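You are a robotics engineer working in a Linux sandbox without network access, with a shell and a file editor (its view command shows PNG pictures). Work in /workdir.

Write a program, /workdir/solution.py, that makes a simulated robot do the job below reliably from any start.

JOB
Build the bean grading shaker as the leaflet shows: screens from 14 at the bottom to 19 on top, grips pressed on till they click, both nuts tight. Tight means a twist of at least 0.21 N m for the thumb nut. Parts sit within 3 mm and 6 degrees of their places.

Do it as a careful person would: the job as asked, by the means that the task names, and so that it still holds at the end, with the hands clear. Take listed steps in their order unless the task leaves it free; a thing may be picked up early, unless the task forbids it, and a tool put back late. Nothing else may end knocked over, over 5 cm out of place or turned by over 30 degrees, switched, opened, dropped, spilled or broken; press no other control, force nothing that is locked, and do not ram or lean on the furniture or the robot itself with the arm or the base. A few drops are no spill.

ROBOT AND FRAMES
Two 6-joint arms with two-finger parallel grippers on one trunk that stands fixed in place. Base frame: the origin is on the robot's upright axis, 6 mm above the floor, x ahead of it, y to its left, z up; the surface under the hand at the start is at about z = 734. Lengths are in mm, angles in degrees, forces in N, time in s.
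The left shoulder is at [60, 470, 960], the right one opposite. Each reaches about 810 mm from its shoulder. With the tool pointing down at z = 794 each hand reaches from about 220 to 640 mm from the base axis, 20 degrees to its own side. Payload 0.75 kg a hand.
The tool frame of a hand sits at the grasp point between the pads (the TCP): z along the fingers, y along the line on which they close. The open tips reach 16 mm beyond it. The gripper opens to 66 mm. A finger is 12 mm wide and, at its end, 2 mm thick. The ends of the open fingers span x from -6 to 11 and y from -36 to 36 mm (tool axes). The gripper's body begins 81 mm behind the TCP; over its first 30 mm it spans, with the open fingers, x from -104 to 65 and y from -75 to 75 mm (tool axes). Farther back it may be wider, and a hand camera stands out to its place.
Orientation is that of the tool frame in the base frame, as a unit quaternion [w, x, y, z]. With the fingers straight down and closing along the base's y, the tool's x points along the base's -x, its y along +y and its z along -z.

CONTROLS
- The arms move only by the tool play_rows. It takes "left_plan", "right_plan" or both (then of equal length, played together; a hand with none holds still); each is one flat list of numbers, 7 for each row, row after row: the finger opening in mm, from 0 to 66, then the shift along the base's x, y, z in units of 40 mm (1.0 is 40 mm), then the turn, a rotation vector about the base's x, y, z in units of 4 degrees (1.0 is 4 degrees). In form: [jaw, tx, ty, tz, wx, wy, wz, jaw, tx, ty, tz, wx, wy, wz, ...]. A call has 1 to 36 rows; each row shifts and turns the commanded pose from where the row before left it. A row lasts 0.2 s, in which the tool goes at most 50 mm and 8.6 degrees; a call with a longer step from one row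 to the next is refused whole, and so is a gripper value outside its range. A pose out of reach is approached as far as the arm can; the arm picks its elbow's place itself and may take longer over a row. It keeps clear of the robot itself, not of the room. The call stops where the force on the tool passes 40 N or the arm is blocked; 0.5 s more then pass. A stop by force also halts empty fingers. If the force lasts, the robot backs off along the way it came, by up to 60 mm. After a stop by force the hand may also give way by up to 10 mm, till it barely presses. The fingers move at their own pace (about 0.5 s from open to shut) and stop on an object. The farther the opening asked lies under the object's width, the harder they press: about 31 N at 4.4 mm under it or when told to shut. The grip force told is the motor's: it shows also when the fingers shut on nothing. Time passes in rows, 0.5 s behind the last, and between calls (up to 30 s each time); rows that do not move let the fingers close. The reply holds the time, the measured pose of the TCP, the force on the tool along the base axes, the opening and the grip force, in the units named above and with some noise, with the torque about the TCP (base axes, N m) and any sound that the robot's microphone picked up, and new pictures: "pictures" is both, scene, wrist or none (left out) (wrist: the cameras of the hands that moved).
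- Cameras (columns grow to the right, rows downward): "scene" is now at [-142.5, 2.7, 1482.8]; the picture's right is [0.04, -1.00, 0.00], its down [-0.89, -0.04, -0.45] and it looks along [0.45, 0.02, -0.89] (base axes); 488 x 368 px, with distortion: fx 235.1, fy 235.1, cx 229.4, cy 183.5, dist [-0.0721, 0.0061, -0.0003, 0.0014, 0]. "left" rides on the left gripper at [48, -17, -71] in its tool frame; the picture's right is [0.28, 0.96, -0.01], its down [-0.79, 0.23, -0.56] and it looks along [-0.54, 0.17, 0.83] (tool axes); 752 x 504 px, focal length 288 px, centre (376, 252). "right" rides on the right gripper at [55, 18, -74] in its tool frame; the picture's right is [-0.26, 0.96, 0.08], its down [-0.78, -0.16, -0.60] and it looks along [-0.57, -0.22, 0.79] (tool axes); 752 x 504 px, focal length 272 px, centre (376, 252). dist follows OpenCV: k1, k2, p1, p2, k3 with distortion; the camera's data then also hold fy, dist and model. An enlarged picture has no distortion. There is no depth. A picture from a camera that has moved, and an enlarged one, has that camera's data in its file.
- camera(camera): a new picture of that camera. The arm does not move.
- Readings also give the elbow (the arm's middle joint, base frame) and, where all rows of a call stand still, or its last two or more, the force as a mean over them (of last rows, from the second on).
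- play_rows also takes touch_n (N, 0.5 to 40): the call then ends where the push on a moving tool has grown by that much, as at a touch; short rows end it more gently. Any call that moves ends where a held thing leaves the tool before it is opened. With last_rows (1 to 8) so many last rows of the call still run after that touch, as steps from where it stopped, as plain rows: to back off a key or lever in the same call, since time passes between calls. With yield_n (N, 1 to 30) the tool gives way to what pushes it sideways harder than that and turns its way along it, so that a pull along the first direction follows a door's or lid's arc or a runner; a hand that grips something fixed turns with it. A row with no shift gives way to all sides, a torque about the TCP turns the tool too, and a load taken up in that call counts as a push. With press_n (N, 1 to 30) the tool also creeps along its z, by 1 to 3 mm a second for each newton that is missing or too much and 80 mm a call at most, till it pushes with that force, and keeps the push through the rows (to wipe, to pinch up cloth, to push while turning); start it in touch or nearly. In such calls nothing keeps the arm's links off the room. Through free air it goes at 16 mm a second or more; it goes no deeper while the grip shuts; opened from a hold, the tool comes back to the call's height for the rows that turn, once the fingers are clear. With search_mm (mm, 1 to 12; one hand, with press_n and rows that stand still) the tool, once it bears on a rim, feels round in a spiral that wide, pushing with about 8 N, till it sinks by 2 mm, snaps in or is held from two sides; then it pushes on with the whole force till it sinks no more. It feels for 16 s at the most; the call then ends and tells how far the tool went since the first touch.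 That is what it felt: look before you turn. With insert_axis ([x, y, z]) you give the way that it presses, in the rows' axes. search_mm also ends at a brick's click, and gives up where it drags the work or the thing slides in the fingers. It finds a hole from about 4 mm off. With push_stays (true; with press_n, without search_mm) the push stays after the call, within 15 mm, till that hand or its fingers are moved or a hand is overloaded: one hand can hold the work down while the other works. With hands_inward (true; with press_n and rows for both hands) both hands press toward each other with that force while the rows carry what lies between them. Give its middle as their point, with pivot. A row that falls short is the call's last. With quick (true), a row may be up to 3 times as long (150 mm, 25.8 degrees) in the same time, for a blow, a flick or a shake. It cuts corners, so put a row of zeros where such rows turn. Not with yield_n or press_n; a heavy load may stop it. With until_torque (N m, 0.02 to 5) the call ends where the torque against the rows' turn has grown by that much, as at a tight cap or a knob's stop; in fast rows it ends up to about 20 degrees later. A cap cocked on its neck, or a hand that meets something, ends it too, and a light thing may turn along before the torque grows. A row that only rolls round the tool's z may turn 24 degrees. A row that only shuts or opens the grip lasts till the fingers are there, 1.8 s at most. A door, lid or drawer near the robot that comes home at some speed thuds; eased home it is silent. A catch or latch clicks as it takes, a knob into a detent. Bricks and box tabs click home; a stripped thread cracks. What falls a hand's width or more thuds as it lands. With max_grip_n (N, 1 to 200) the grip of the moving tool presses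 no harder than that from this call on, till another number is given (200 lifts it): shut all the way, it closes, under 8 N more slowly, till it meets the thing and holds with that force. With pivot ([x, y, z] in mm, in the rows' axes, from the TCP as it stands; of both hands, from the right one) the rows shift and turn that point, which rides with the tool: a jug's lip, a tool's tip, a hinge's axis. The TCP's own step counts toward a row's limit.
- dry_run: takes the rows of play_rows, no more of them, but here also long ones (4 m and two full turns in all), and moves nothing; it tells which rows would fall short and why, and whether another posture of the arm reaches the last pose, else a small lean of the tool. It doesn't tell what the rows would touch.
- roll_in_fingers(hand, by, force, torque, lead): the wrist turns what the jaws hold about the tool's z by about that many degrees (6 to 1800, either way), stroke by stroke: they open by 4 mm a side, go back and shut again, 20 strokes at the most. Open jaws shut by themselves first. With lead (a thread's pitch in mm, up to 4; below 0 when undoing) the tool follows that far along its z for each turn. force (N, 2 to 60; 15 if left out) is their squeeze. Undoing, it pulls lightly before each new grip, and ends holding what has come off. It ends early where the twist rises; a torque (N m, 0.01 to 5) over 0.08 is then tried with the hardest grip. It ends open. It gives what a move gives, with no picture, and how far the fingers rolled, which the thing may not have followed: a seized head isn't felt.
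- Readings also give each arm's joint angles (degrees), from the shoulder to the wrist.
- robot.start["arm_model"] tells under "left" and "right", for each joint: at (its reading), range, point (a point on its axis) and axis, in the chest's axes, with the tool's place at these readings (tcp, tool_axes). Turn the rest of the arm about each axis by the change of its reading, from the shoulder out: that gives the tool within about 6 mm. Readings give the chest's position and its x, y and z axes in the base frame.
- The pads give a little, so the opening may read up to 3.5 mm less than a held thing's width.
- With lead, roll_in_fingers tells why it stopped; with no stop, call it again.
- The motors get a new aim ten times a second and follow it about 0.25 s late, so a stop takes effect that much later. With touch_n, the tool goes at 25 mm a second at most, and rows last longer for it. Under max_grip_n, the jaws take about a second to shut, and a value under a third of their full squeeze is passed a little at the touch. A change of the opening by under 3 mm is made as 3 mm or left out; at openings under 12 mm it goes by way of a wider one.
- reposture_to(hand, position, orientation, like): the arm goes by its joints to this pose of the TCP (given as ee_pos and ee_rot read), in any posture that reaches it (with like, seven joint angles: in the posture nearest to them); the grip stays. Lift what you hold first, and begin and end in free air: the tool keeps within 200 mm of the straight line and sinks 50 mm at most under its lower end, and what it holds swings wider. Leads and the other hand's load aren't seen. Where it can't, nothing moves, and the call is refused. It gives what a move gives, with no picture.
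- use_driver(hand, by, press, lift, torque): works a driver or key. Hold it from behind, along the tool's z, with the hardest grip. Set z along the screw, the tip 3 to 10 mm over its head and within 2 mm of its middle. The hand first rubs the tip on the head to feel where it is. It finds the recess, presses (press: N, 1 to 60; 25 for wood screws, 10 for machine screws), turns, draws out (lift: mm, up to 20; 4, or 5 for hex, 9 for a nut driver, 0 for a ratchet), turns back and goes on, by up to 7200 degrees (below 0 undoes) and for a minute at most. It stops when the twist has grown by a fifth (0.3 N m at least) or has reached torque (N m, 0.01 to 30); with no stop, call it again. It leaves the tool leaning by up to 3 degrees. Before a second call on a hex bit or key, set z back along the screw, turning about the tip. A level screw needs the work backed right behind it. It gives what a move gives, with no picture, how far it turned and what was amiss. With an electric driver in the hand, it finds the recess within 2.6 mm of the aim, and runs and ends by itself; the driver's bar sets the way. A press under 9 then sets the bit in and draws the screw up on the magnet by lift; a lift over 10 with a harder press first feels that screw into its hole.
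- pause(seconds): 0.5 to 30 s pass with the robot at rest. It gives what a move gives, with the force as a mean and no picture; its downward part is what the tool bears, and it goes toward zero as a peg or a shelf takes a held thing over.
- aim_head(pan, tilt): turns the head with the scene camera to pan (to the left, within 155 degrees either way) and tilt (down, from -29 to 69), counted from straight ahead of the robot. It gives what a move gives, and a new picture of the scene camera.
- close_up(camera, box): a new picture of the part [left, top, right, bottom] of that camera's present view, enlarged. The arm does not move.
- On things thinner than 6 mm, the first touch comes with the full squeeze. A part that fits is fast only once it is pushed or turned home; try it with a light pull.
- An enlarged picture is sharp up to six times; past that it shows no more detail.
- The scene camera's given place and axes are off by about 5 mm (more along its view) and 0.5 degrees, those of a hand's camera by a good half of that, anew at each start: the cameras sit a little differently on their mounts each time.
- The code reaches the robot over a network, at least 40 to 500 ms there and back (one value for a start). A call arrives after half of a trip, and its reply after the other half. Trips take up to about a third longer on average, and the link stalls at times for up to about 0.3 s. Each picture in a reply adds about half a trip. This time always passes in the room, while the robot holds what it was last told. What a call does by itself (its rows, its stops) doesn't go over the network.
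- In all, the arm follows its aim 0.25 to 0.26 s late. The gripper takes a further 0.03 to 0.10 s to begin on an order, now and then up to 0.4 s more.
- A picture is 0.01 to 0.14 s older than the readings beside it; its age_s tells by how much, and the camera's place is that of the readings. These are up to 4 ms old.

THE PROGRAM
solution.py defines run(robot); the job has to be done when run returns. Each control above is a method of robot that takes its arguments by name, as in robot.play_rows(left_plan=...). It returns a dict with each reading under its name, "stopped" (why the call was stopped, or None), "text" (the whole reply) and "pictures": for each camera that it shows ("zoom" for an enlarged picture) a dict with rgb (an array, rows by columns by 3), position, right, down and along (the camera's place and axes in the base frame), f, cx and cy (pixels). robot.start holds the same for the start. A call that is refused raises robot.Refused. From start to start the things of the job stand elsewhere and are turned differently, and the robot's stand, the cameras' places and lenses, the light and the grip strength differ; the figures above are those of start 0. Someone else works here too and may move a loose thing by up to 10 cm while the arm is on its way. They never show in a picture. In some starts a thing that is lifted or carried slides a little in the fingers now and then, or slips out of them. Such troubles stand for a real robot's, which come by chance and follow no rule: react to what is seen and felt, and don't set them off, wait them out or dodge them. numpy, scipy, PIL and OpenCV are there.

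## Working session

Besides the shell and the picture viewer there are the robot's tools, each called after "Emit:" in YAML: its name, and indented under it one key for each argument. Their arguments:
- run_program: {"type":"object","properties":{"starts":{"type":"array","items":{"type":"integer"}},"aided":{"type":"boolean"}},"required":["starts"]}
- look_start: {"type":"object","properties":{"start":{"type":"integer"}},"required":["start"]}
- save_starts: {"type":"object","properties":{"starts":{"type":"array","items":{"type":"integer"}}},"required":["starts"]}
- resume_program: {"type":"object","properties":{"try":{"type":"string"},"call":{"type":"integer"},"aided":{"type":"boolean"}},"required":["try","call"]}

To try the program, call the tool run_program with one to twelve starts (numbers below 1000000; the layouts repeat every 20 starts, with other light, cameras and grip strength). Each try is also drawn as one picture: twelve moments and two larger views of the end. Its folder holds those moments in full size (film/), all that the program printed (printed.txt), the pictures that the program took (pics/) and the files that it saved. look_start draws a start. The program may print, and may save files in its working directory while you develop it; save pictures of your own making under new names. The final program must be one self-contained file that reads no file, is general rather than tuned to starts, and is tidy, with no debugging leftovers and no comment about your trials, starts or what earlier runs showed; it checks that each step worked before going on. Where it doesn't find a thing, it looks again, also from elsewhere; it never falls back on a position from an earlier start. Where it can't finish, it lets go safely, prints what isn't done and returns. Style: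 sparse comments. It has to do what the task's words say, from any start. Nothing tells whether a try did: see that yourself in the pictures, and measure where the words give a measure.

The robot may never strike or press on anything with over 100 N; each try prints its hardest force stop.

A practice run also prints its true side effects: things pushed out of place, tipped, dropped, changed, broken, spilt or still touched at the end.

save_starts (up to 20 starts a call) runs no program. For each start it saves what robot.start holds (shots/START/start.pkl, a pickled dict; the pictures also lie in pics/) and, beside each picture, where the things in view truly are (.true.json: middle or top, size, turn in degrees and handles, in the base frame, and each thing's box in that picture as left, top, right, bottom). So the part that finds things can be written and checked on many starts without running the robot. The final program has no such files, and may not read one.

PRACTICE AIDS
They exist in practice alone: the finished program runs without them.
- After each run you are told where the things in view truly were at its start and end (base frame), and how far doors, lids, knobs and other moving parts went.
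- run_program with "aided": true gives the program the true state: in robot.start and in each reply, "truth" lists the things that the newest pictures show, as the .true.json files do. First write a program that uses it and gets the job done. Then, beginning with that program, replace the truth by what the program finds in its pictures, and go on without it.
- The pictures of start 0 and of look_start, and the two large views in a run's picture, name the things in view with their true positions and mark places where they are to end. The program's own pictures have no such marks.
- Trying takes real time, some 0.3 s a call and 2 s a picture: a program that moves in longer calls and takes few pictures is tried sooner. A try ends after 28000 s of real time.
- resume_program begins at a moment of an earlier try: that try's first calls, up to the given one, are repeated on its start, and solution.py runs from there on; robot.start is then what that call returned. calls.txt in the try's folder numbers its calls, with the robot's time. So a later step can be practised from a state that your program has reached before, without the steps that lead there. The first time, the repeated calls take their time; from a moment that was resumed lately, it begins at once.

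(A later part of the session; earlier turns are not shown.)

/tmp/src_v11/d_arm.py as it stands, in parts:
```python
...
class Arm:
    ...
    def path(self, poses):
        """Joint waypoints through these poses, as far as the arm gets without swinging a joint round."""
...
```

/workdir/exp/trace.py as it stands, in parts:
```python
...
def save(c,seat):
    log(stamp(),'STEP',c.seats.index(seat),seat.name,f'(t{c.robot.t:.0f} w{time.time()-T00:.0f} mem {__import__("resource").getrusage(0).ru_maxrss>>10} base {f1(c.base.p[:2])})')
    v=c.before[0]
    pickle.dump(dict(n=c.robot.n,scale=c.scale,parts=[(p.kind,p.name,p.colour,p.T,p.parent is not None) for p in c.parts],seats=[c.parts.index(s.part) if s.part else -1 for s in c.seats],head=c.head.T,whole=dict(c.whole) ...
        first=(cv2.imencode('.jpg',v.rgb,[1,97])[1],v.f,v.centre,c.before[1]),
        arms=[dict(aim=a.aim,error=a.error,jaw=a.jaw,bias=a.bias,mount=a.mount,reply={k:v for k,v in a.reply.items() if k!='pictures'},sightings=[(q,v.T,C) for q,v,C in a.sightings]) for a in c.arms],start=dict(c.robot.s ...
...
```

View /workdir/runs/046_start90/film.png

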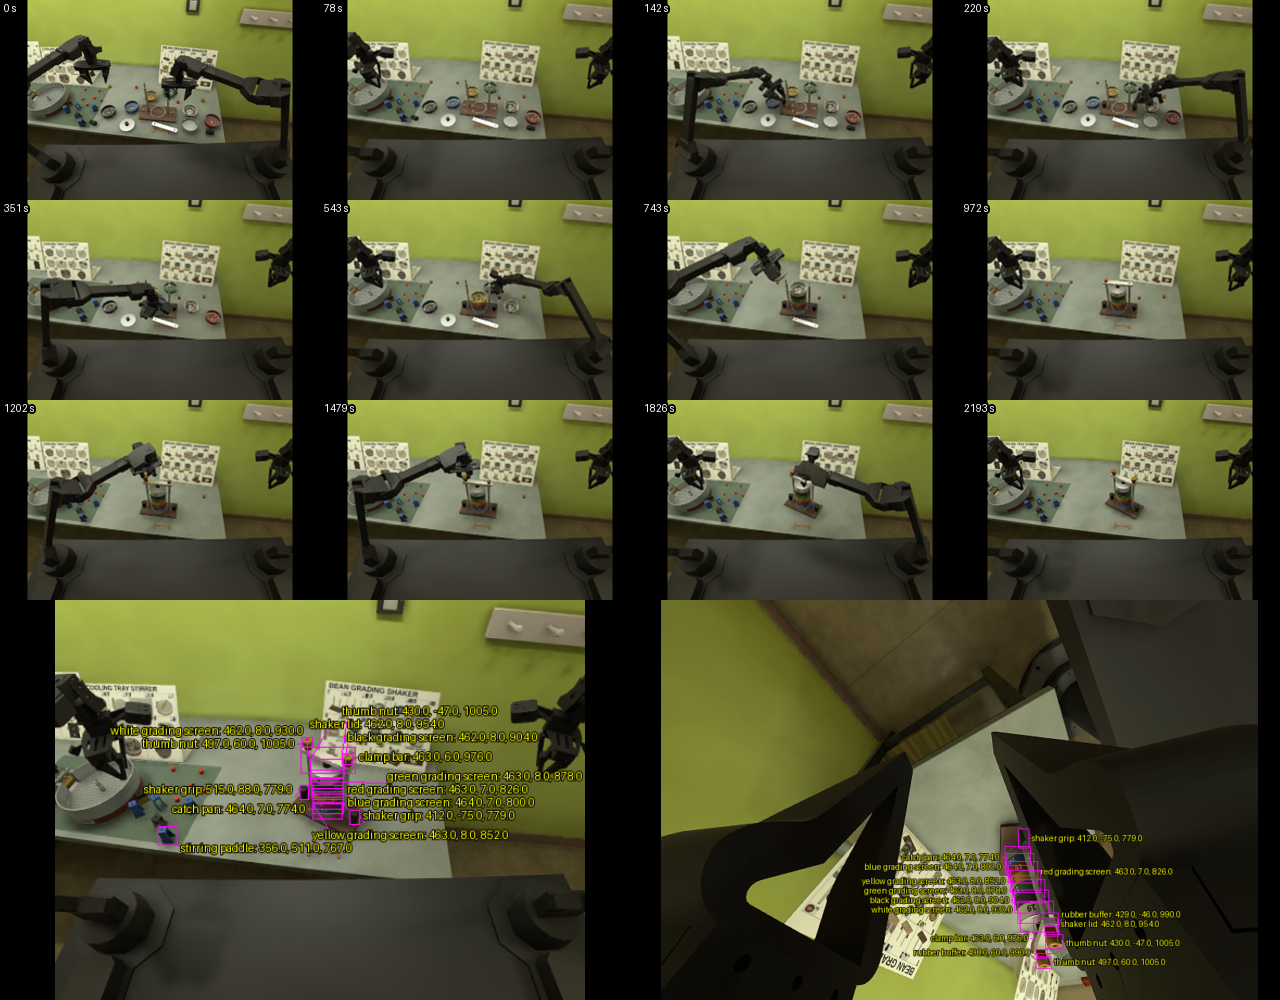

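```bash
cd /workdir && sed -n 1,490p src/h_job.py
```

```text
# ---------------------------------------------------------------- the job

LOOKOUTS = [((340, 230, 1085), 50, 25, -45), ((400, 330, 890), 40, 5, 70), ((520, 300, 900), 70, 30, 40),
            ((300, 250, 880), 60, -5, -30), ((380, 260, 860), 45, 42, 0), ((420, 250, 1060), 40, 35, 130)]
FASTENED = ('grip', 'nut')
TIGHT, TOLERANCE = .21, 3


class Job(Planner):
    def park(self, but=None):
        for arm in self.arms:
            if self.head is None:
                home = arm.solve(arm.home)
                arm.follow([arm.q - rad([0, 13, 0, 0, 0, 0]), home - rad([0, 4, 0, 0, 0, 0]), home])
            elif arm is not but and not arm.parked:
                self.travel(arm, arm.home)

    def reach(self, arm, T, jaw):
        self.park(arm)
        arm.jaw = jaw
        self.travel(arm, T)

    def survey(self):
        """Finds the parts, and learns the errors of both arms from their cameras."""
        self.park()
        for pan, tilt in ((0, 50), (-7, 53), (3, 48)):
            self.aim_head(pan, tilt)
            self.parts, self.base, view = [], None, self.overview()
            self.gauge(view)
            self.recognise(view, KIT + KIT)
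            if len(self.parts) == len(KIT):
                break
        if self.base is None:
            raise Trouble('the base was not found')
        self.clutter, self.uneven = clutter(view, self.parts)
        for arm in self.arms:
            self.register(arm, self.hand_view(arm).freeze(), 9, 3)
            for (x, y, z), yaw, lean, roll in LOOKOUTS:
                R = rz(rad(-yaw * arm.sign)) @ ry(-rad(lean)) @ rz(rad(-roll * arm.sign)) @ DOWN
                T = pose([x, self.base.p[1] + y * arm.sign, z], R)
                if cheapest(arm, [[T]], 66, self.obstacles(arm))[0] < 3:
                    with suppress(Trouble):
                        self.travel(arm, T)
                        self.register(arm, self.hand_view(arm).freeze(), *((5, 1.5) if arm.sightings else (9, 3)))
            self.park()
        self.adjust(view)
        self.recognise(view, KIT, True)
        self.clutter, self.uneven = clutter(view, self.parts, [seen for arm in self.arms for _, seen, _ in arm.sightings])
        for arm in self.arms:
            arm.sightings = [(q, Frame(seen.T), covariance) for q, seen, covariance in arm.sightings]
        self.before, self.seats = (view, [p.middle for p in self.parts]), seats_on(self.base)

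    def loose(self, seat):
        """The part for a seat; where the head does not see one, the hands look behind and beside the shaker."""
        away = unit((self.base.p - self.head.p) * [1, 1, 0])
        spots = self.base.p + np.array([130 * away, 250 * away, -110 * away, 250 * Y, -250 * Y])
        for spot, arm in product(spots, self.arms):
            found = [p for p in self.parts if p.name == seat.name and all(s.part is not p for s in self.seats)]
            if found:
                found.sort(key=lambda p: (not seat.near(p), p.p[1] * np.sign(seat.local[0, 3])))
                return next(p for p in found if p is found[-1] or seat.near(p) or self.access(p, 15) < 15)
            turned = [rz(rad(yaw)) @ ry(rad(lean)) @ DOWN for yaw in range(0, 360, 20) for lean in (-35, -20, 20, 35)]
            options = [[pose(spot - R @ [-20, 0, 200], R)] for R in turned]
            i = cheapest(arm, options, 66, self.obstacles(arm), None, 3)[1]
            if i is not None:
                self.reach(arm, options[i][0], 66)
                self.recognise(self.hand_view(arm), KIT, True)
        raise Trouble(f'the {seat.name} was not found')

    def grasp(self, arm, part, G):
        way, lean = self.way_out(part), 4 * (part.kind == 'bar')
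        room = clearance(arm, arm.solve(part.T @ G), part.width + PLAY, self.obstacles(arm, part))[1]
        jaw = part.width + PLAY + np.clip(room - PLAY / 2, 0, 10)
        self.reach(arm, shifted(part.T @ G, way[0]), jaw)
        for shift in (way[-1], 30 * Z):
            arm.settle(shifted(part.T @ G, shift), 3)
            if (self.measure(arm, part, [4, 4, lean], [lean, lean, 8]) < .8
                    and self.measure(arm, part, 5, 6, (2 * part.radius + 110,), False) < .65):
                raise Trouble(f'the {part.name} is not where it was')
        T = part.T @ G
        T = shifted(T, max(0, TABLE + 2 - apply(T, TIPS)[:, 2].min()) * Z)
        arm.settle(shifted(T, 28 * Z), 2 if room > 10 else 1)
        if not arm.lower(T, 16, 5, 6):
            raise Trouble(f'the way to the {part.name} is blocked')
        arm.settle(T, 1.2, 3)
        arm.grip(0, part.squeeze)
        if not arm.has(part):
            arm.grip(jaw)
            raise Trouble(f'the {part.name} is not between the fingers')

    def level(self, arm):
        """Raises the low end of a bar that hangs askew on the rods, where it would jam."""
        part = arm.held
        for seat in self.seats:
            if part.kind == 'bar' and seat.near(part):
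                R = rot(np.cross(part.T[:3, 2], Z)) @ part.T[:3, :3]
                T = pose(seat.p + seat.offset(part) + (seat.height(part) + 2) * Z, R)
                arm.follow(arm.line(T @ inv(part.local), False), 5, False)

    def lift(self, arm):
        self.level(arm)
        arm.leave(self.way_out(arm.held)[::-1])

    def pick(self, arm, part, G):
        self.grasp(arm, part, G)
        part.attach(arm.tool)
        arm.held, part.hold, part.turned = part, G, 0.0
        self.lift(arm)
        self.check_hold(arm)

    def check_hold(self, arm, spans=(), learn=True):
        """Finds how the part lies in the fingers now."""
        part, local = arm.held, arm.held.local
        if self.measure(arm, part, 3, [4, 9, 4], spans, learn) < .65:
            part.local = local
            if self.measure(arm, part, 6, 10, (2 * part.radius + 110,), False) < .5:
                part.local = local
                raise Trouble(f'the {part.name} has shifted in the hand')

    def let_go(self, arm, way):
        part, arm.held = arm.held, None
        part.attach(None)
        arm.grip(part.width + 14)
        arm.leave(way[::-1])

    def lay_down(self, arm, T):
        part, local = arm.held, arm.held.local
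        part.T = T
        holds = [H for _, H in (self.picking(arm, part, G) for G in (inv(local), part.hold)) if H is not None]
        part.local = local
        if not holds:
            raise Trouble(f'the {part.name} cannot be laid down there')
        goal = T @ holds[0]
        self.travel(arm, shifted(goal, HOVER * Z))
        with suppress(Trouble):
            self.check_hold(arm)
        lowest = apply(goal, np.vstack([apply(part.local, part.points), TIPS]))[:, 2].min()
        goal = shifted(goal, (TABLE - lowest) * Z)
        arm.settle(shifted(goal, 14 * Z), 2)
        arm.lower(goal, 6, -1.5)
        self.let_go(arm, [HOVER * Z])
        part.T = T

    def watch(self, arm, seat):
        """Brings the free hand's camera beside a seat, as the head alone cannot tell depth from height."""
        axis, options = seat.T[:3, 0] * np.sign(seat.T[1, 0]) * arm.sign, []
        for distance in (280, 330):
            out = rz(rad(16) * arm.sign) @ axis
            R = rz(np.arctan2(-out[1], -out[0])) @ ry(-rad(70)) @ DOWN
            options.append([pose(seat.p + 20 * Z + distance * out - R @ arm.mount[:3, 3], R)])
        i = cheapest(arm, options, 66, self.obstacles(arm))[1]
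        if i is not None:
            arm.jaw = 66
            self.travel(arm, options[i][0])
            self.orient(arm, list(product([self.hand_view(arm)], self.shaker())))

    def centre(self, arm, seat):
        """Draws a seated drum toward the axis, as the play of the joints would add up over the stack."""
        T = shifted(arm.tool.T, -Z)
        for gain in (1, .7, .7, .7):
            if norm(seat.offset(arm.held)) > .8:
                T = shifted(T, -gain * seat.offset(arm.held))
                arm.follow(arm.line(T), 5, False)

    def insert(self, arm, part, seat):
        yaw = self.placing(arm, part, inv(part.local), seat)[1]
        if yaw is None:
            raise Trouble(f'the {part.name} cannot be brought to its place as it is held')

        def goal(shift, turn=0):
            return shifted(seat.over(0, yaw - turn), shift) @ inv(part.local)

        way, below = seat.approach(part), self.seats[self.seats.index(seat) - 1]
        mouth = .7 * below.offset(below.part) if part.kind in ('screen', 'lid') else 0 * X
        spans = (2 * part.radius + 110,) + (70,) * (part.kind in ('nut', 'buffer'))
        self.travel(arm, goal(way[0]))
        self.check_hold(arm, spans[:1])
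        arm.follow(arm.line(goal(way[-1])), 15)
        bar, started, misses = part.kind == 'bar', 0, 0
        if bar:
            self.watch(arm.other, seat)
        for _ in range(12 if bar else 9):
            if not started:
                # The cameras are least sure along the head's line of sight, so later tries zigzag that way.
                aim = mouth + misses * ((.15 if bar else .35) * (-1) ** misses * X + self.rng.normal() * .08 * Y)
                turn = self.rng.normal() * rad(.1) * misses
                arm.settle(goal(aim + (seat.depth + 7) * Z, turn), 1.5)
                self.check_hold(arm, spans)
                arm.settle(goal(aim + (seat.depth + 3) * Z, turn), .7)
            else:
                aim, turn = aim - .8 * (seat.offset(part) if bar else aim - mouth), turn / 2
            end = seat.depth - 8 if part.kind == 'nut' else seat.depth - 6 if bar and not started else -3
            arm.lower(goal(aim, turn), min(seat.depth, seat.height(part)) - 5, end, 7 if started else 4)
            self.check_hold(arm, spans, False)
            if seat.bears(part) and seat.height(part) < (12 if part.kind in FASTENED else 3):
                break
            started = (started + 1) % (4 if bar else 2) * seat.bears(part)
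            self.level(arm)
            if not started:
                misses += 1
                arm.leave([max(0, seat.p[2] + seat.depth + 7 - part.p[2]) * Z])
                if part.local[:3, 2] @ part.hold[2, :3] < np.cos(rad(20)):
                    raise Trouble(f'the {part.name} has turned in the fingers')
        else:
            raise Trouble(f'the {part.name} does not go on')
        if part.radius > 20:
            self.centre(arm, seat)
        if part.kind == 'nut':
            arm.follow(arm.path([goal(seat.height(part) * Z, turn) for turn in rad(range(10, 51, 10))]), 25, False, 3)
        self.let_go(arm, [d + 12 * Z for d in way] if part.radius > 20 else [38 * Z])

    def press(self, grip, seat):
        """Presses on a grip with the shut fingers, harder and harder, till it clicks."""
        _, arm, G = self.touching(grip, seat, pokes(grip))
        if arm is None:
            raise Trouble('the grip cannot be reached')
        self.reach(arm, seat.over(25) @ G, 0)
        arm.settle(seat.over(12) @ G, 2)
        if self.measure(arm, grip, [1, 1, 3], [2, 2, 0], (140,)) < .5:
            raise Trouble('the grip is not on its pin')
        T = seat.over(max(0, seat.height(grip) - 1)) @ G
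        arm.settle(shifted(T, 6 * Z), 1.5)
        sunk = 0
        for push in (0, 5, 10, 15, 20, 24, 28, 32):
            arm.follow(arm.line(shifted(T, -sunk * Z)), 5, False, push)
            sunk = max(0, T[2, 3] - arm.tool.p[2])
            if self.clicked() or sunk > 9:
                break
        arm.leave([35 * Z])

    def clicked(self):
        return any(sound in arm.heard for arm in self.arms for sound in ('snap', 'click'))

    def screw(self, nut, seat):
        """Runs a nut down stroke by stroke, and turns on till the hardest grip slips over its knurl."""
        arm, G, yaws = self.sweep(nut, seat)
        angles, jaw, testing, slips = deg(yaws[0] - np.array(yaws[1:])), nut.width + 13, False, 0
        if len(yaws) < 5:
            raise Trouble('the thumb nut cannot be turned where it is')

        def at(yaw, up=0.0):
            return seat.over(np.clip(nut.p[2] - seat.p[2], -2, seat.depth) + up, yaw)

        self.reach(arm, at(yaws[0], 30) @ G, jaw)
        self.measure(arm, nut, [.5, .5, 2], [1, 1, 0], (130,))
        while slips < 4:
            if nut.turned > 3800:
                raise Trouble('the thumb nut does not get tight')
            first = yaws[0] - testing * rad(self.rng.uniform(0, 15))
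            arm.settle(at(first) @ G, 1.5)
            nut.T = at(0)
            if self.measure(arm, nut, [.3, .3, 1], [.5, .5, 0], learn=False) < .5:
                raise Trouble('the thumb nut is not on its rod')
            arm.settle(at(first) @ G, 1, 2)
            for squeeze in (7, 200):  # A soft first touch keeps the stack from being jolted.
                arm.grip(0, squeeze)
            if not arm.has(nut):
                raise Trouble('the thumb nut is not between the fingers')
            # A long slip would roll the nut out of the fingers, so near the end the strokes go in pieces.
            near = nut.turned > 1500 or seat.height(nut) < 2
            pieces = [[8], [16], [24], [32]] if testing else np.array_split(angles, len(yaws) // 2 if near else 1)
            changes, twist = arm.stroke(seat.T, pieces, jaw, not testing)
            nut.turned += pieces[len(changes) - 1][-1]
            seat.caught = nut.turned > 700
            slipped = max(changes) > .05 and min(changes) < -.05
            slips = slips + 1 + (twist >= TIGHT) if slipped else max(0, slips - .5)
            testing = slipped or (near and not testing and (len(changes) < len(pieces) or abs(changes[-1]) > .05))
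        seat.caught = seat.done = True
        arm.leave([35 * Z])

    def nudge(self, lid, seat):
        arm, T, side = self.nudging(lid, seat)
        if arm is None:
            raise Trouble('the lid cannot be reached')
        away = 29 * side + 30 * Z
        self.reach(arm, shifted(T, away), 0)
        self.measure(arm, lid, [1, 1, 0], 0, (220,))
        arm.settle(T, 1.5)
        asked = 0
        for _ in range(12):
            self.measure(arm, lid, [1.5, 1.5, 0], 0, (220,), False)
            gone = (T[:3, 3] - arm.tool.p) @ side
            if seat.offset(lid) @ side < .9 or gone > 20 or asked > gone + 4:
                break
            room = clearance(arm, arm.q, 0, apply(lid.T, lid.shapes[0].cloud(1.5)))[1]
            asked = max(asked + 1, gone + room)
            arm.follow(arm.line(shifted(T, -asked * side)), 5, False)
        arm.leave([12 * side, away])

    def straighten(self):
        """Pushes the stack back where it has crept aside."""
        *drums, top = [seat for seat in self.seats if seat.done and seat.part.radius > 20]
        for attempt in range(5):
            for seat in drums:
                seat.part.T = seat.T
            self.locate([self.enlarge(seat.p + 20 * Z, 220) for seat in (drums[1], top)], top.part, [2.5, 2.5, 0], 0)
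            if attempt == 4 or norm(top.offset(top.part)) < 1.8:
                break
            with suppress(Trouble):
                self.nudge(top.part, top)
                self.park()
            self.get_clear()

    def misplaced(self):
        for seat in self.seats:
            if seat.name == 'buffer':
                self.locate([self.enlarge(seat.p, 130)], seat.part, [2, 2, 0], 0)
        return [seat.name for seat in self.seats if norm(seat.offset(seat.part)) > TOLERANCE]

    def lay_aside(self, part, arm, G, T):
        self.pick(arm, part, G)
        self.lay_down(arm, T)
        self.measure(arm, part, [6, 6, 0], [0, 0, 12])

    def tow(self, arm, seat, G, shift):
        self.grasp(arm, seat.part, G)
        seat.part.T, start, goal = seat.T, arm.tool.p, shifted(arm.tool.T, shift)
        with suppress(Trouble):
            arm.follow(arm.line(goal, False), 4, False)
            lag = start + shift - arm.tool.p
            arm.follow(arm.line(shifted(goal, lag.clip(-30, 30) * [1, 1, 0]), False), 4, False)
            arm.follow([arm.q], 4, False)
        self.base.T = shifted(self.base.T, (arm.tool.p - start) * [1, 1, 0])
        arm.grip(seat.part.width + 14)
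        arm.leave([HOVER * Z])
        self.follow_base(self.enlarge(self.base.middle, 400))

    def topple(self, bar):
        """Tips a bar over that has fallen on its narrow side, with a rising push at its top."""
        def way(side, G):
            foot = pose(bar.middle - bar.radius * Z, rz(np.arctan2(bar.T[1, 0], bar.T[0, 0])))
            return [foot @ shifted(G, [0, side * y, z]) for y, z in ((9, HOVER), (9, 13), (36, 22), (36, HOVER))]

        leans = (0, 20, -20, 40)
        ways = list(product((1, -1), [pose(R=rz(yaw)) @ hold('bar', lean) for yaw in turns(bar) for lean in leans]))
        costs = [(*cheapest(arm, [way(*w) for w in ways], 40, self.obstacles(arm, bar)), arm) for arm in self.arms]
        _, i, arm = min(costs, key=lambda item: item[0])
        if i is not None:
            self.reach(arm, way(*ways[i])[0], 40)
            self.measure(arm, bar, 4, [4, 4, 8])
            _, start, end, _ = way(*ways[i])
            arm.settle(start, 1.5)
            arm.follow(arm.line(end), 5, False)
            arm.leave([35 * Z])

    def make_room(self, part, seat):
        """Moves what hems a part in: a loose neighbour is laid aside, the shaker is drawn along by a grip."""
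        for other in self.hindrances(part):
            if other is self.base:
                way = self.towing(part, seat)
                if way:
                    return self.tow(*way)
            else:
                way = self.relay(other, next(s for s in self.seats if s.name == other.name), 25, part)
                if way:
                    return self.lay_aside(other, *way)

    def bring(self, part, seat, attempt):
        if part.kind == 'bar' and abs(part.T[2, 2]) < .7:
            self.topple(part)
            raise Trouble('the clamp bar stood on its narrow side')
        cost, arm, G = self.plan(part, seat, attempt)
        way = self.relay(part, seat, min(cost, 30) - 2.5) if cost > 5 + attempt / 2 else None
        if way:
            self.lay_aside(part, *way)
            cost, arm, G = self.plan(part, seat)
        if arm is None:
            self.make_room(part, seat)
            raise Trouble(f'the {part.name} cannot be reached')
        self.pick(arm, part, G)
        self.insert(arm, part, seat)

    def withdraw(self):
        """Lays down what is still held and brings both hands clear."""
        for arm in self.arms:
            part = arm.held
            if part and arm.has(part) and not any(seat.bears(part) for seat in self.seats):
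                self.lift(arm)
                self.park(arm)
                for T in sorted(self.free_places(part, 80), key=lambda T: gap(T, part.T)[0]):
                    if arm.held and arm.has(part):
                        with suppress(Trouble):
                            self.lay_down(arm, T)
            elif part:
                part.attach(None)
                arm.held = None
            if not arm.held and not arm.parked:
                arm.grip(max(arm.jaw, arm.width + 14 * (arm.jaw == 0 and arm.width > .7)))
                arm.leave([35 * Z])
        self.park()

    def sits(self, part, seat):
        """Whether the head sees the part home in its seat."""
        if not seat.near(part):
            return False
        mm = 2.5 if part.radius > 20 else .6
        part.T = seat.over(np.clip(part.p[2] - seat.p[2], 0, seat.depth))
        view = self.enlarge(part.middle, 2 * part.points[:, 0].max() + 110)
        self.locate([view], part, [mm, mm, 2 + seat.depth / 5], [2.5, 2.5, 0])
        highest = seat.depth if part.kind in FASTENED else 3.5 if part.radius > 20 else 2.4
        if not self.shows(view, part) or seat.height(part) > highest:
            return False
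        if part.kind in LOOSE_FITS:
            part.T = seat.T
            self.locate([view], part, [mm, mm, 0], 0)
        return norm(seat.offset(part)) < (4.5 if part.radius > 20 else 2.6)

    def judge(self, part, seat):
        part.attach(self.base)
        if part.kind == 'grip' and self.clicked():
            seat.caught = seat.done = True
        seat.part = part if seat.caught or self.sits(part, seat) else None
        if not seat.part:
            part.attach(None)
        elif part.kind not in FASTENED:
            seat.done = True
        if seat.done and part.kind not in LOOSE_FITS:
            part.T = seat.T

    def mount(self, seat):
        fault = 'it does not sit right'
        for arm in self.arms:
            arm.heard = ''
        for attempt in range(8):
            part = seat.part
            try:
                if not part:
                    part = self.loose(seat)
                    self.bring(part, seat, attempt)
                    part.attach(self.base)
                elif part.kind == 'nut':
                    self.straighten()
                if part.kind == 'grip' and not self.clicked():
                    self.press(part, seat)
                if part.kind == 'nut':
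                    self.screw(part, seat)
                self.park()
            except (Trouble, self.robot.Refused, ValueError) as trouble:
                fault = trouble
                self.get_clear()
            view = self.overview()
            self.follow_base(view)
            if part:
                self.judge(part, seat)
            self.review(view)
            if seat.done:
                return
        raise Trouble(f'the {seat.name} could not be mounted: {fault}')

    def get_clear(self):
        for _ in range(3):
            with suppress(Trouble):
                self.withdraw()
                if not any(arm.held for arm in self.arms):
                    return
        raise Trouble('the hands could not be brought clear')


def run(robot):
    job = Job(robot)
    try:
        job.survey()
        for seat in job.seats:
            job.mount(seat)
            if seat.part.kind in ('bar', 'buffer', 'nut'):
                job.straighten()
        off = ', '.join(job.misplaced())
        print(f'All parts are on, but these sit over {TOLERANCE} mm off: {off}.' if off else 'The shaker is built.')
    except Exception as trouble:
        with suppress(Exception):
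            job.get_clear()
        missing = ', '.join(seat.name for seat in job.seats if not seat.done) if job.seats else 'all parts'
        print(f'Stopped: {trouble}. Not mounted: {missing or "nothing"}.')
```

```bash
cd /workdir && ls runs/045_start92/pics | head -20; ls runs/045_start92/pics | wc -l; awk '$2>980 && $2<1300' runs/045_start92/calls.txt | tr '\n' ';' | cut -c1-6000; echo; grep -n reposture runs/046_start90/calls.txt
```

```text
000_left.json
000_left.png
000_right.json
000_right.png
000_scene.json
000_scene.png
007_scene.json
007_scene.png
008_zoom.json
008_zoom.png
009_zoom.json
009_zoom.png
010_zoom.json
010_zoom.png
011_zoom.json
011_zoom.png
012_zoom.json
012_zoom.png
013_zoom.json
013_zoom.png
714
546 980.2 s play_rows;547 980.6 s camera;548 981.2 s close_up;549 981.7 s close_up;550 984.0 s play_rows;551 985.5 s play_rows;552 987.0 s play_rows;553 988.5 s play_rows;554 990.0 s play_rows;555 990.4 s camera;556 991.0 s close_up;557 991.5 s close_up;558 994.3 s play_rows;559 996.2 s play_rows;560 1001.1 s play_rows;561 1001.4 s close_up;562 1002.0 s close_up;563 1002.6 s close_up;564 1003.2 s close_up;565 1003.8 s close_up;566 1004.4 s close_up;567 1005.1 s close_up;568 1005.8 s close_up;569 1006.5 s close_up;570 1021.5 s play_rows;571 1023.2 s play_rows;572 1023.7 s camera;573 1025.5 s camera;574 1026.1 s close_up;575 1028.7 s play_rows;576 1029.1 s camera;577 1031.3 s play_rows;578 1033.2 s play_rows;579 1034.9 s play_rows;580 1036.4 s play_rows;581 1037.9 s play_rows;582 1040.3 s play_rows;583 1048.4 s play_rows;584 1050.5 s play_rows;585 1052.7 s play_rows;586 1054.1 s play_rows;587 1055.5 s play_rows;588 1057.6 s play_rows;589 1058.0 s close_up;590 1059.6 s play_rows;591 1061.6 s play_rows;592 1065.5 s play_rows;593 1065.9 s close_up;594 1066.5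 s close_up;595 1067.1 s close_up;596 1067.7 s close_up;597 1068.2 s close_up;598 1068.8 s close_up;599 1074.9 s play_rows;600 1075.3 s camera;601 1077.8 s play_rows;602 1078.1 s camera;603 1080.5 s play_rows;604 1082.0 s play_rows;605 1083.5 s play_rows;606 1084.8 s play_rows;607 1088.9 s play_rows;608 1091.0 s play_rows;609 1091.4 s camera;610 1097.7 s play_rows;611 1098.1 s camera;612 1098.7 s close_up;613 1101.1 s play_rows;614 1102.6 s play_rows;615 1103.0 s camera;616 1103.6 s close_up;617 1104.3 s close_up;618 1106.6 s play_rows;619 1108.1 s play_rows;620 1109.6 s play_rows;621 1111.0 s play_rows;622 1112.6 s play_rows;623 1113.0 s camera;624 1113.6 s close_up;625 1114.1 s close_up;626 1117.0 s play_rows;627 1118.9 s play_rows;628 1123.8 s play_rows;629 1124.2 s close_up;630 1124.8 s close_up;631 1125.4 s close_up;632 1126.0 s close_up;633 1126.7 s close_up;634 1127.2 s close_up;635 1128.0 s close_up;636 1128.8 s close_up;637 1129.4 s close_up;638 1136.1 s play_rows;639 1136.5 s camera;640 1138.5 s play_rows;641 1138.9 s camera;642 1140.9 s play_rows;643 1142.5 s play_rows;644 1143.8 s play_rows;645 1145.1 s play_rows;646 1146.4 s play_rows;647 1147.9 s play_rows;648 1150.0 s play_rows;649 1150.4 s camera;650 1156.9 s play_rows;651 1157.4 s camera;652 1158.0 s close_up;653 1160.6 s play_rows;654 1161.0 s camera;655 1161.6 s close_up;656 1162.2 s close_up;657 1164.9 s play_rows;658 1166.2 s play_rows;659 1167.6 s play_rows;660 1169.1 s play_rows;661 1170.4 s play_rows;662 1170.9 s camera;663 1171.5 s close_up;664 1172.0 s close_up;665 1176.6 s play_rows;666 1178.1 s play_rows;667 1179.9 s play_rows;668 1183.4 s play_rows;669 1183.8 s camera;670 1184.4 s close_up;671 1187.3 s play_rows;672 1187.7 s camera;673 1189.7 s play_rows;674 1193.5 s play_rows;675 1194.8 s play_rows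;676 1201.9 s play_rows;677 1203.4 s play_rows;678 1210.7 s play_rows;679 1212.0 s play_rows;680 1213.3 s play_rows;681 1213.6 s camera;682 1215.7 s play_rows;683 1219.5 s play_rows;684 1221.3 s play_rows;685 1228.5 s play_rows;686 1230.0 s play_rows;687 1237.3 s play_rows;688 1238.7 s play_rows;689 1239.1 s camera;690 1243.7 s play_rows;691 1245.5 s play_rows;692 1252.7 s play_rows;693 1254.2 s play_rows;694 1261.5 s play_rows;695 1261.9 s camera;696 1263.8 s play_rows;697 1267.7 s play_rows;698 1269.5 s play_rows;699 1276.7 s play_rows;700 1278.1 s play_rows;701 1285.4 s play_rows;702 1286.9 s play_rows;703 1288.2 s play_rows;704 1288.6 s camera;705 1293.2 s play_rows;706 1294.5 s play_rows;

1:1 0.9 s reposture_to
3:3 6.6 s reposture_to
261:261 444.9 s reposture_to
321:321 530.1 s reposture_to
```

```bash
cd /workdir && cat > exp/attempts.py <<'E'
import sys,glob
for d in sorted(glob.glob('runs/04[56]_*')):
    L=[l.split() for l in open(d+'/calls.txt')]
    out=[];i=0
    while i<len(L):
        if L[i][3]=='close_up':
            j=i
            while j<len(L) and L[j][3]=='close_up': j+=1
            if j-i>=6: out.append((int(L[i][0]),int(float(L[i][1]))))
            i=j
        else: i+=1
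    print(d,len(out)-1,out)
E
python3 exp/attempts.py; grep -n "reposture_to" -B12 -A8 src/d_arm.py | sed -n 1,80p
```

```text
runs/045_start103 16 [(6, 14), (99, 217), (112, 238), (190, 364), (228, 425), (284, 505), (322, 563), (361, 633), (404, 702), (445, 763), (486, 826), (529, 893), (582, 973), (622, 1029), (666, 1090), (862, 1567), (1061, 2051)]
runs/045_start81 16 [(6, 15), (74, 180), (138, 298), (173, 359), (212, 427), (303, 552), (345, 634), (361, 660), (400, 736), (439, 803), (480, 883), (519, 954), (566, 1030), (607, 1097), (649, 1166), (890, 1753), (1090, 2296)]
runs/045_start82 15 [(6, 13), (95, 171), (161, 264), (200, 314), (240, 366), (281, 422), (320, 482), (361, 535), (401, 581), (440, 640), (481, 691), (529, 746), (573, 793), (616, 841), (798, 1251), (1009, 1706)]
runs/045_start84 16 [(6, 14), (146, 235), (190, 304), (237, 370), (278, 434), (316, 488), (358, 555), (399, 617), (438, 677), (476, 732), (516, 790), (596, 916), (669, 1016), (730, 1097), (773, 1155), (1100, 1876), (1315, 2410)]
runs/045_start92 16 [(6, 14), (78, 180), (124, 258), (162, 319), (203, 395), (242, 455), (297, 557), (338, 635), (394, 734), (433, 799), (473, 863), (522, 940), (561, 1001), (593, 1065), (629, 1124), (817, 1586), (1104, 2226)]
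runs/045_start93 15 [(6, 12), (77, 155), (124, 215), (161, 261), (202, 316), (240, 358), (279, 412), (321, 463), (359, 514), (397, 560), (435, 603), (484, 665), (526, 712), (576, 779), (875, 1375), (1058, 1805)]
runs/046_start87 15 [(6, 14), (80, 185), (147, 298), (190, 362), (231, 422), (274, 489), (312, 547), (355, 614), (394, 670), (438, 746), (475, 804), (525, 878), (568, 936), (610, 993), (812, 1465), (1029, 1963)]
runs/046_start88 15 [(6, 13), (79, 154), (140, 242), (181, 288), (219, 333), (258, 379), (297, 428), (342, 486), (380, 533), (420, 589), (458, 640), (504, 694), (547, 755), (588, 798), (833, 1307), (1116, 1855)]
runs/046_start90 16 [(6, 14), (83, 175), (127, 236), (165, 294), (201, 356), (239, 412), (264, 453), (314, 525), (357, 593), (395, 648), (437, 714), (478, 775), (564, 905), (607, 970), (648, 1024), (858, 1526), (1155, 2188)]
runs/046_start91 15 [(6, 13), (88, 163), (154, 259), (232, 346), (295, 436), (333, 487), (377, 551), (420, 606), (476, 690), (519, 742), (559, 790), (608, 851), (650, 903), (691, 960), (909, 1428), (1110, 1850)]
runs/046_start95 16 [(6, 13), (45, 114), (89, 171), (133, 228), (172, 281), (217, 338), (257, 397), (301, 465), (339, 522), (378, 569), (418, 622), (457, 674), (505, 731), (547, 779), (588, 825), (811, 1326), (1095, 1933)]
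runs/046_start99 16 [(6, 14), (99, 206), (167, 304), (205, 359), (250, 425), (293, 496), (333, 550), (374, 618), (417, 681), (457, 737), (498, 804), (539, 859), (588, 926), (699, 1046), (777, 1138), (1068, 1697), (1259, 2145)]
63-        self.aim = self.other = None
64-        self.read(robot.start)
65-
66-    @property
67-    def parked(self):
68-        return gap(self.home, self.tool.T)[0] < 45
69-
70-    def sync(self):
71-        """Makes the commanded pose the measured one."""
72-        self.aim = read_pose(self.reply, self.side)
73-        position, orientation, like = (self.reply[self.side + key] for key in ('_ee_pos', '_ee_rot', '_joint angles'))
74-        with suppress(self.robot.Refused):
75:            self.read(self.robot.reposture_to(hand=self.side, position=position, orientation=orientation, like=like))
76-
77-    def read(self, reply):
78-        self.reply = reply
79-        self.heard += str(reply.get('heard') or '')
80-        self.q = inverse(self.side, read_pose(reply, self.side), None)
81-        self.width = reply[self.side + '_gripper_width']
82-        self.moment = np.array(reply[self.side + '_moment'])
83-        self.tool.T = self.place(self.q)
```

```bash
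cd /workdir && cat > exp/sheet_calls.py <<'E'
import sys,glob,os
from PIL import Image,ImageDraw
def sheet(d,a,b,out,n=20,w=320,h=230):
    F=sorted([(int(os.path.basename(f).split('_')[0]),f) for f in glob.glob(d+'/pics/*.png')])
    F=[x for x in F if a<=x[0]<=b]
    if len(F)>n: F=[F[round(i*(len(F)-1)/(n-1))] for i in range(n)]
    S=Image.new('RGB',(5*w,h*((len(F)+4)//5)))
    for i,(k,f) in enumerate(F):
        im=Image.open(f).convert('RGB');im.thumbnail((w,h));ImageDraw.Draw(im).text((3,3),os.path.basename(f),fill='yellow');S.paste(im,(i%5*w,i//5*h))
    S.save(out)
if __name__=='__main__': sheet(sys.argv[1],int(sys.argv[2]),int(sys.argv[3]),sys.argv[4],int(sys.argv[5]) if len(sys.argv)>5 else 20)
E
ls runs/046_start90/pics | tail -3; ls runs/046_start90/pics | sort -n | tail -3
python3 exp/sheet_calls.py runs/046_start90 246 272 /tmp/s90.png 15
python3 exp/sheet_calls.py runs/045_start103 100 120 /tmp/s103.png 15
python3 exp/sheet_calls.py runs/045_start81 346 369 /tmp/s81.png 20
python3 exp/sheet_calls.py runs/046_start95 36 53 /tmp/s95.png 15
python3 exp/sheet_calls.py runs/046_start99 596 706 /tmp/s99.png 25
python3 exp/sheet_calls.py runs/045_start84 523 603 /tmp/s84.png 25
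```

```text
989_right.png
998_right.json
998_right.png
1228_zoom.png
1229_zoom.json
1229_zoom.png
```

View /tmp/s90.png

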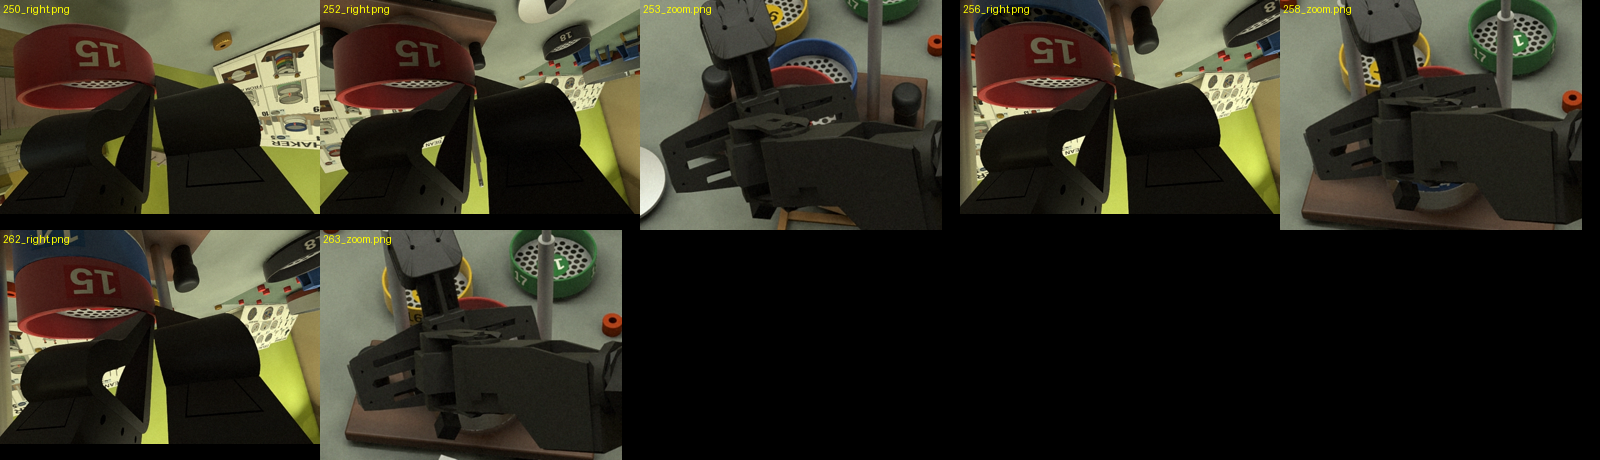

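View /tmp/s99.png

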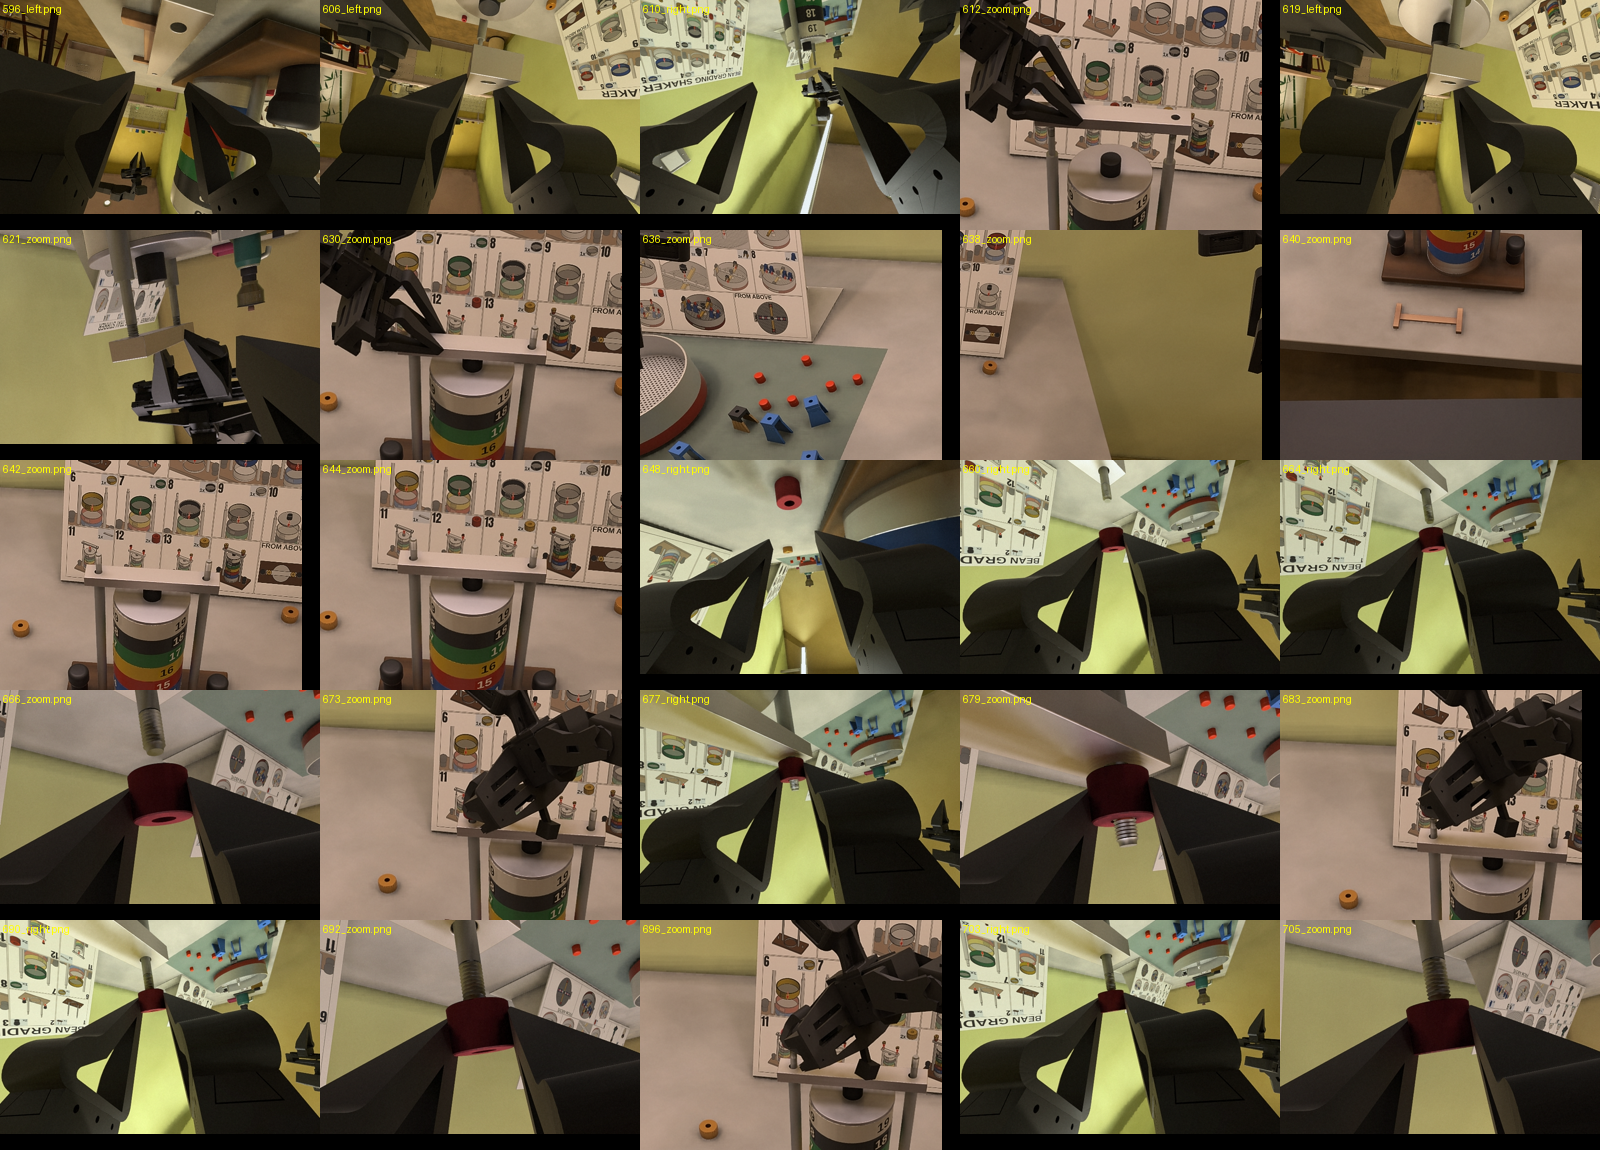

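View /tmp/s84.png

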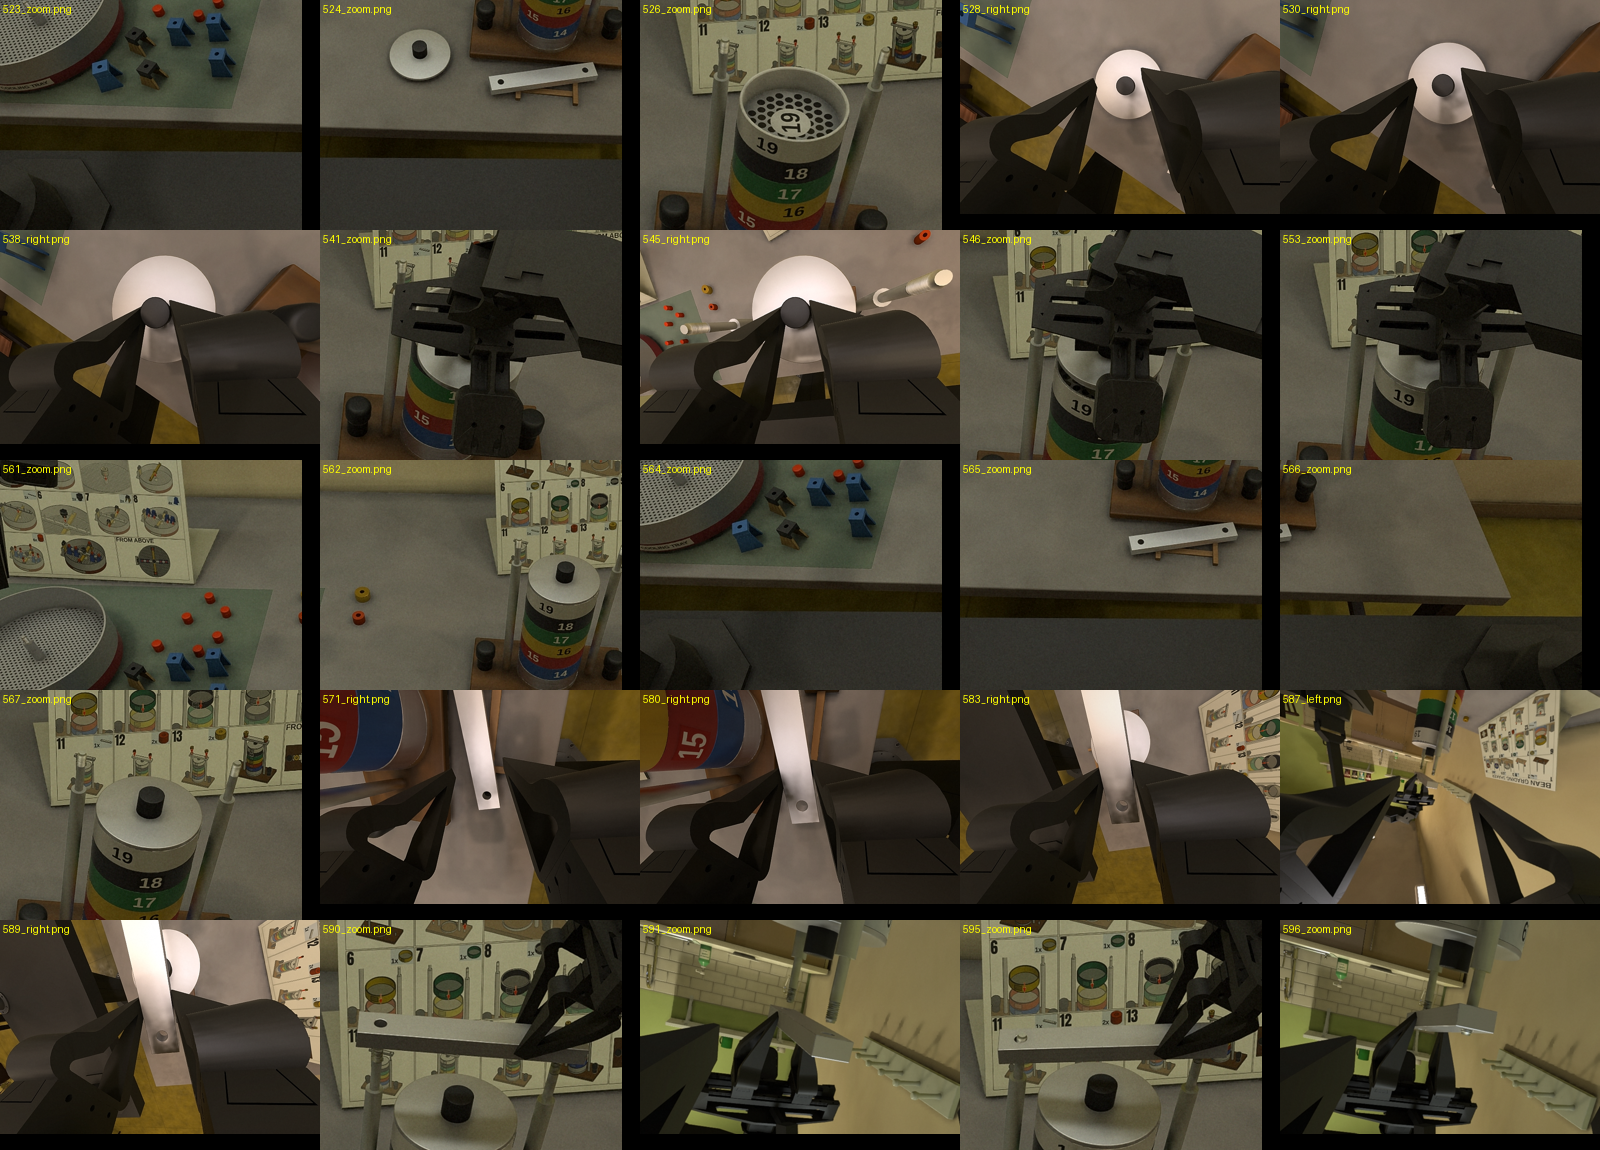

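```bash
cd /workdir && cat > exp/sheet_calls.py <<'E'
import sys,glob,os
from PIL import Image,ImageDraw
def pics(d,a,b,n):
    F=sorted([(int(os.path.basename(f).split('_')[0]),f) for f in glob.glob(d+'/pics/*.png')])
    F=[f for k,f in F if k>0]
    C=[int(l.split()[0]) for l in open(d+'/calls.txt') if l.split()[3] in('camera','close_up','aim_head')]
    assert len(C)==len(F),(len(C),len(F))
    F=[(c,f) for c,f in zip(C,F) if a<=c<=b]
    if len(F)>n: F=[F[round(i*(len(F)-1)/(n-1))] for i in range(n)]
    return F
def sheet(F,out,w=320,h=230):
    S=Image.new('RGB',(5*w,h*((len(F)+4)//5)))
    for i,(k,f) in enumerate(F):
        im=Image.open(f).convert('RGB');im.thumbnail((w,h));ImageDraw.Draw(im).text((3,3),f.split('/')[1][4:]+' call %d'%k,fill='yellow');S.paste(im,(i%5*w,i//5*h))
    S.save(out)
sheet(pics('runs/046_start90',250,275,15)+pics('runs/046_start90',315,326,10),'/tmp/s90.png')
sheet(pics('runs/045_start103',100,118,15)+pics('runs/046_start95',33,50,10),'/tmp/s103.png')
sheet(pics('runs/045_start81',346,369,15)+pics('runs/045_start84',555,602,15),'/tmp/s81.png')
sheet(pics('runs/046_start99',645,712,20),'/tmp/s99.png')
E
python3 exp/sheet_calls.py
```

```text
(no output)
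```

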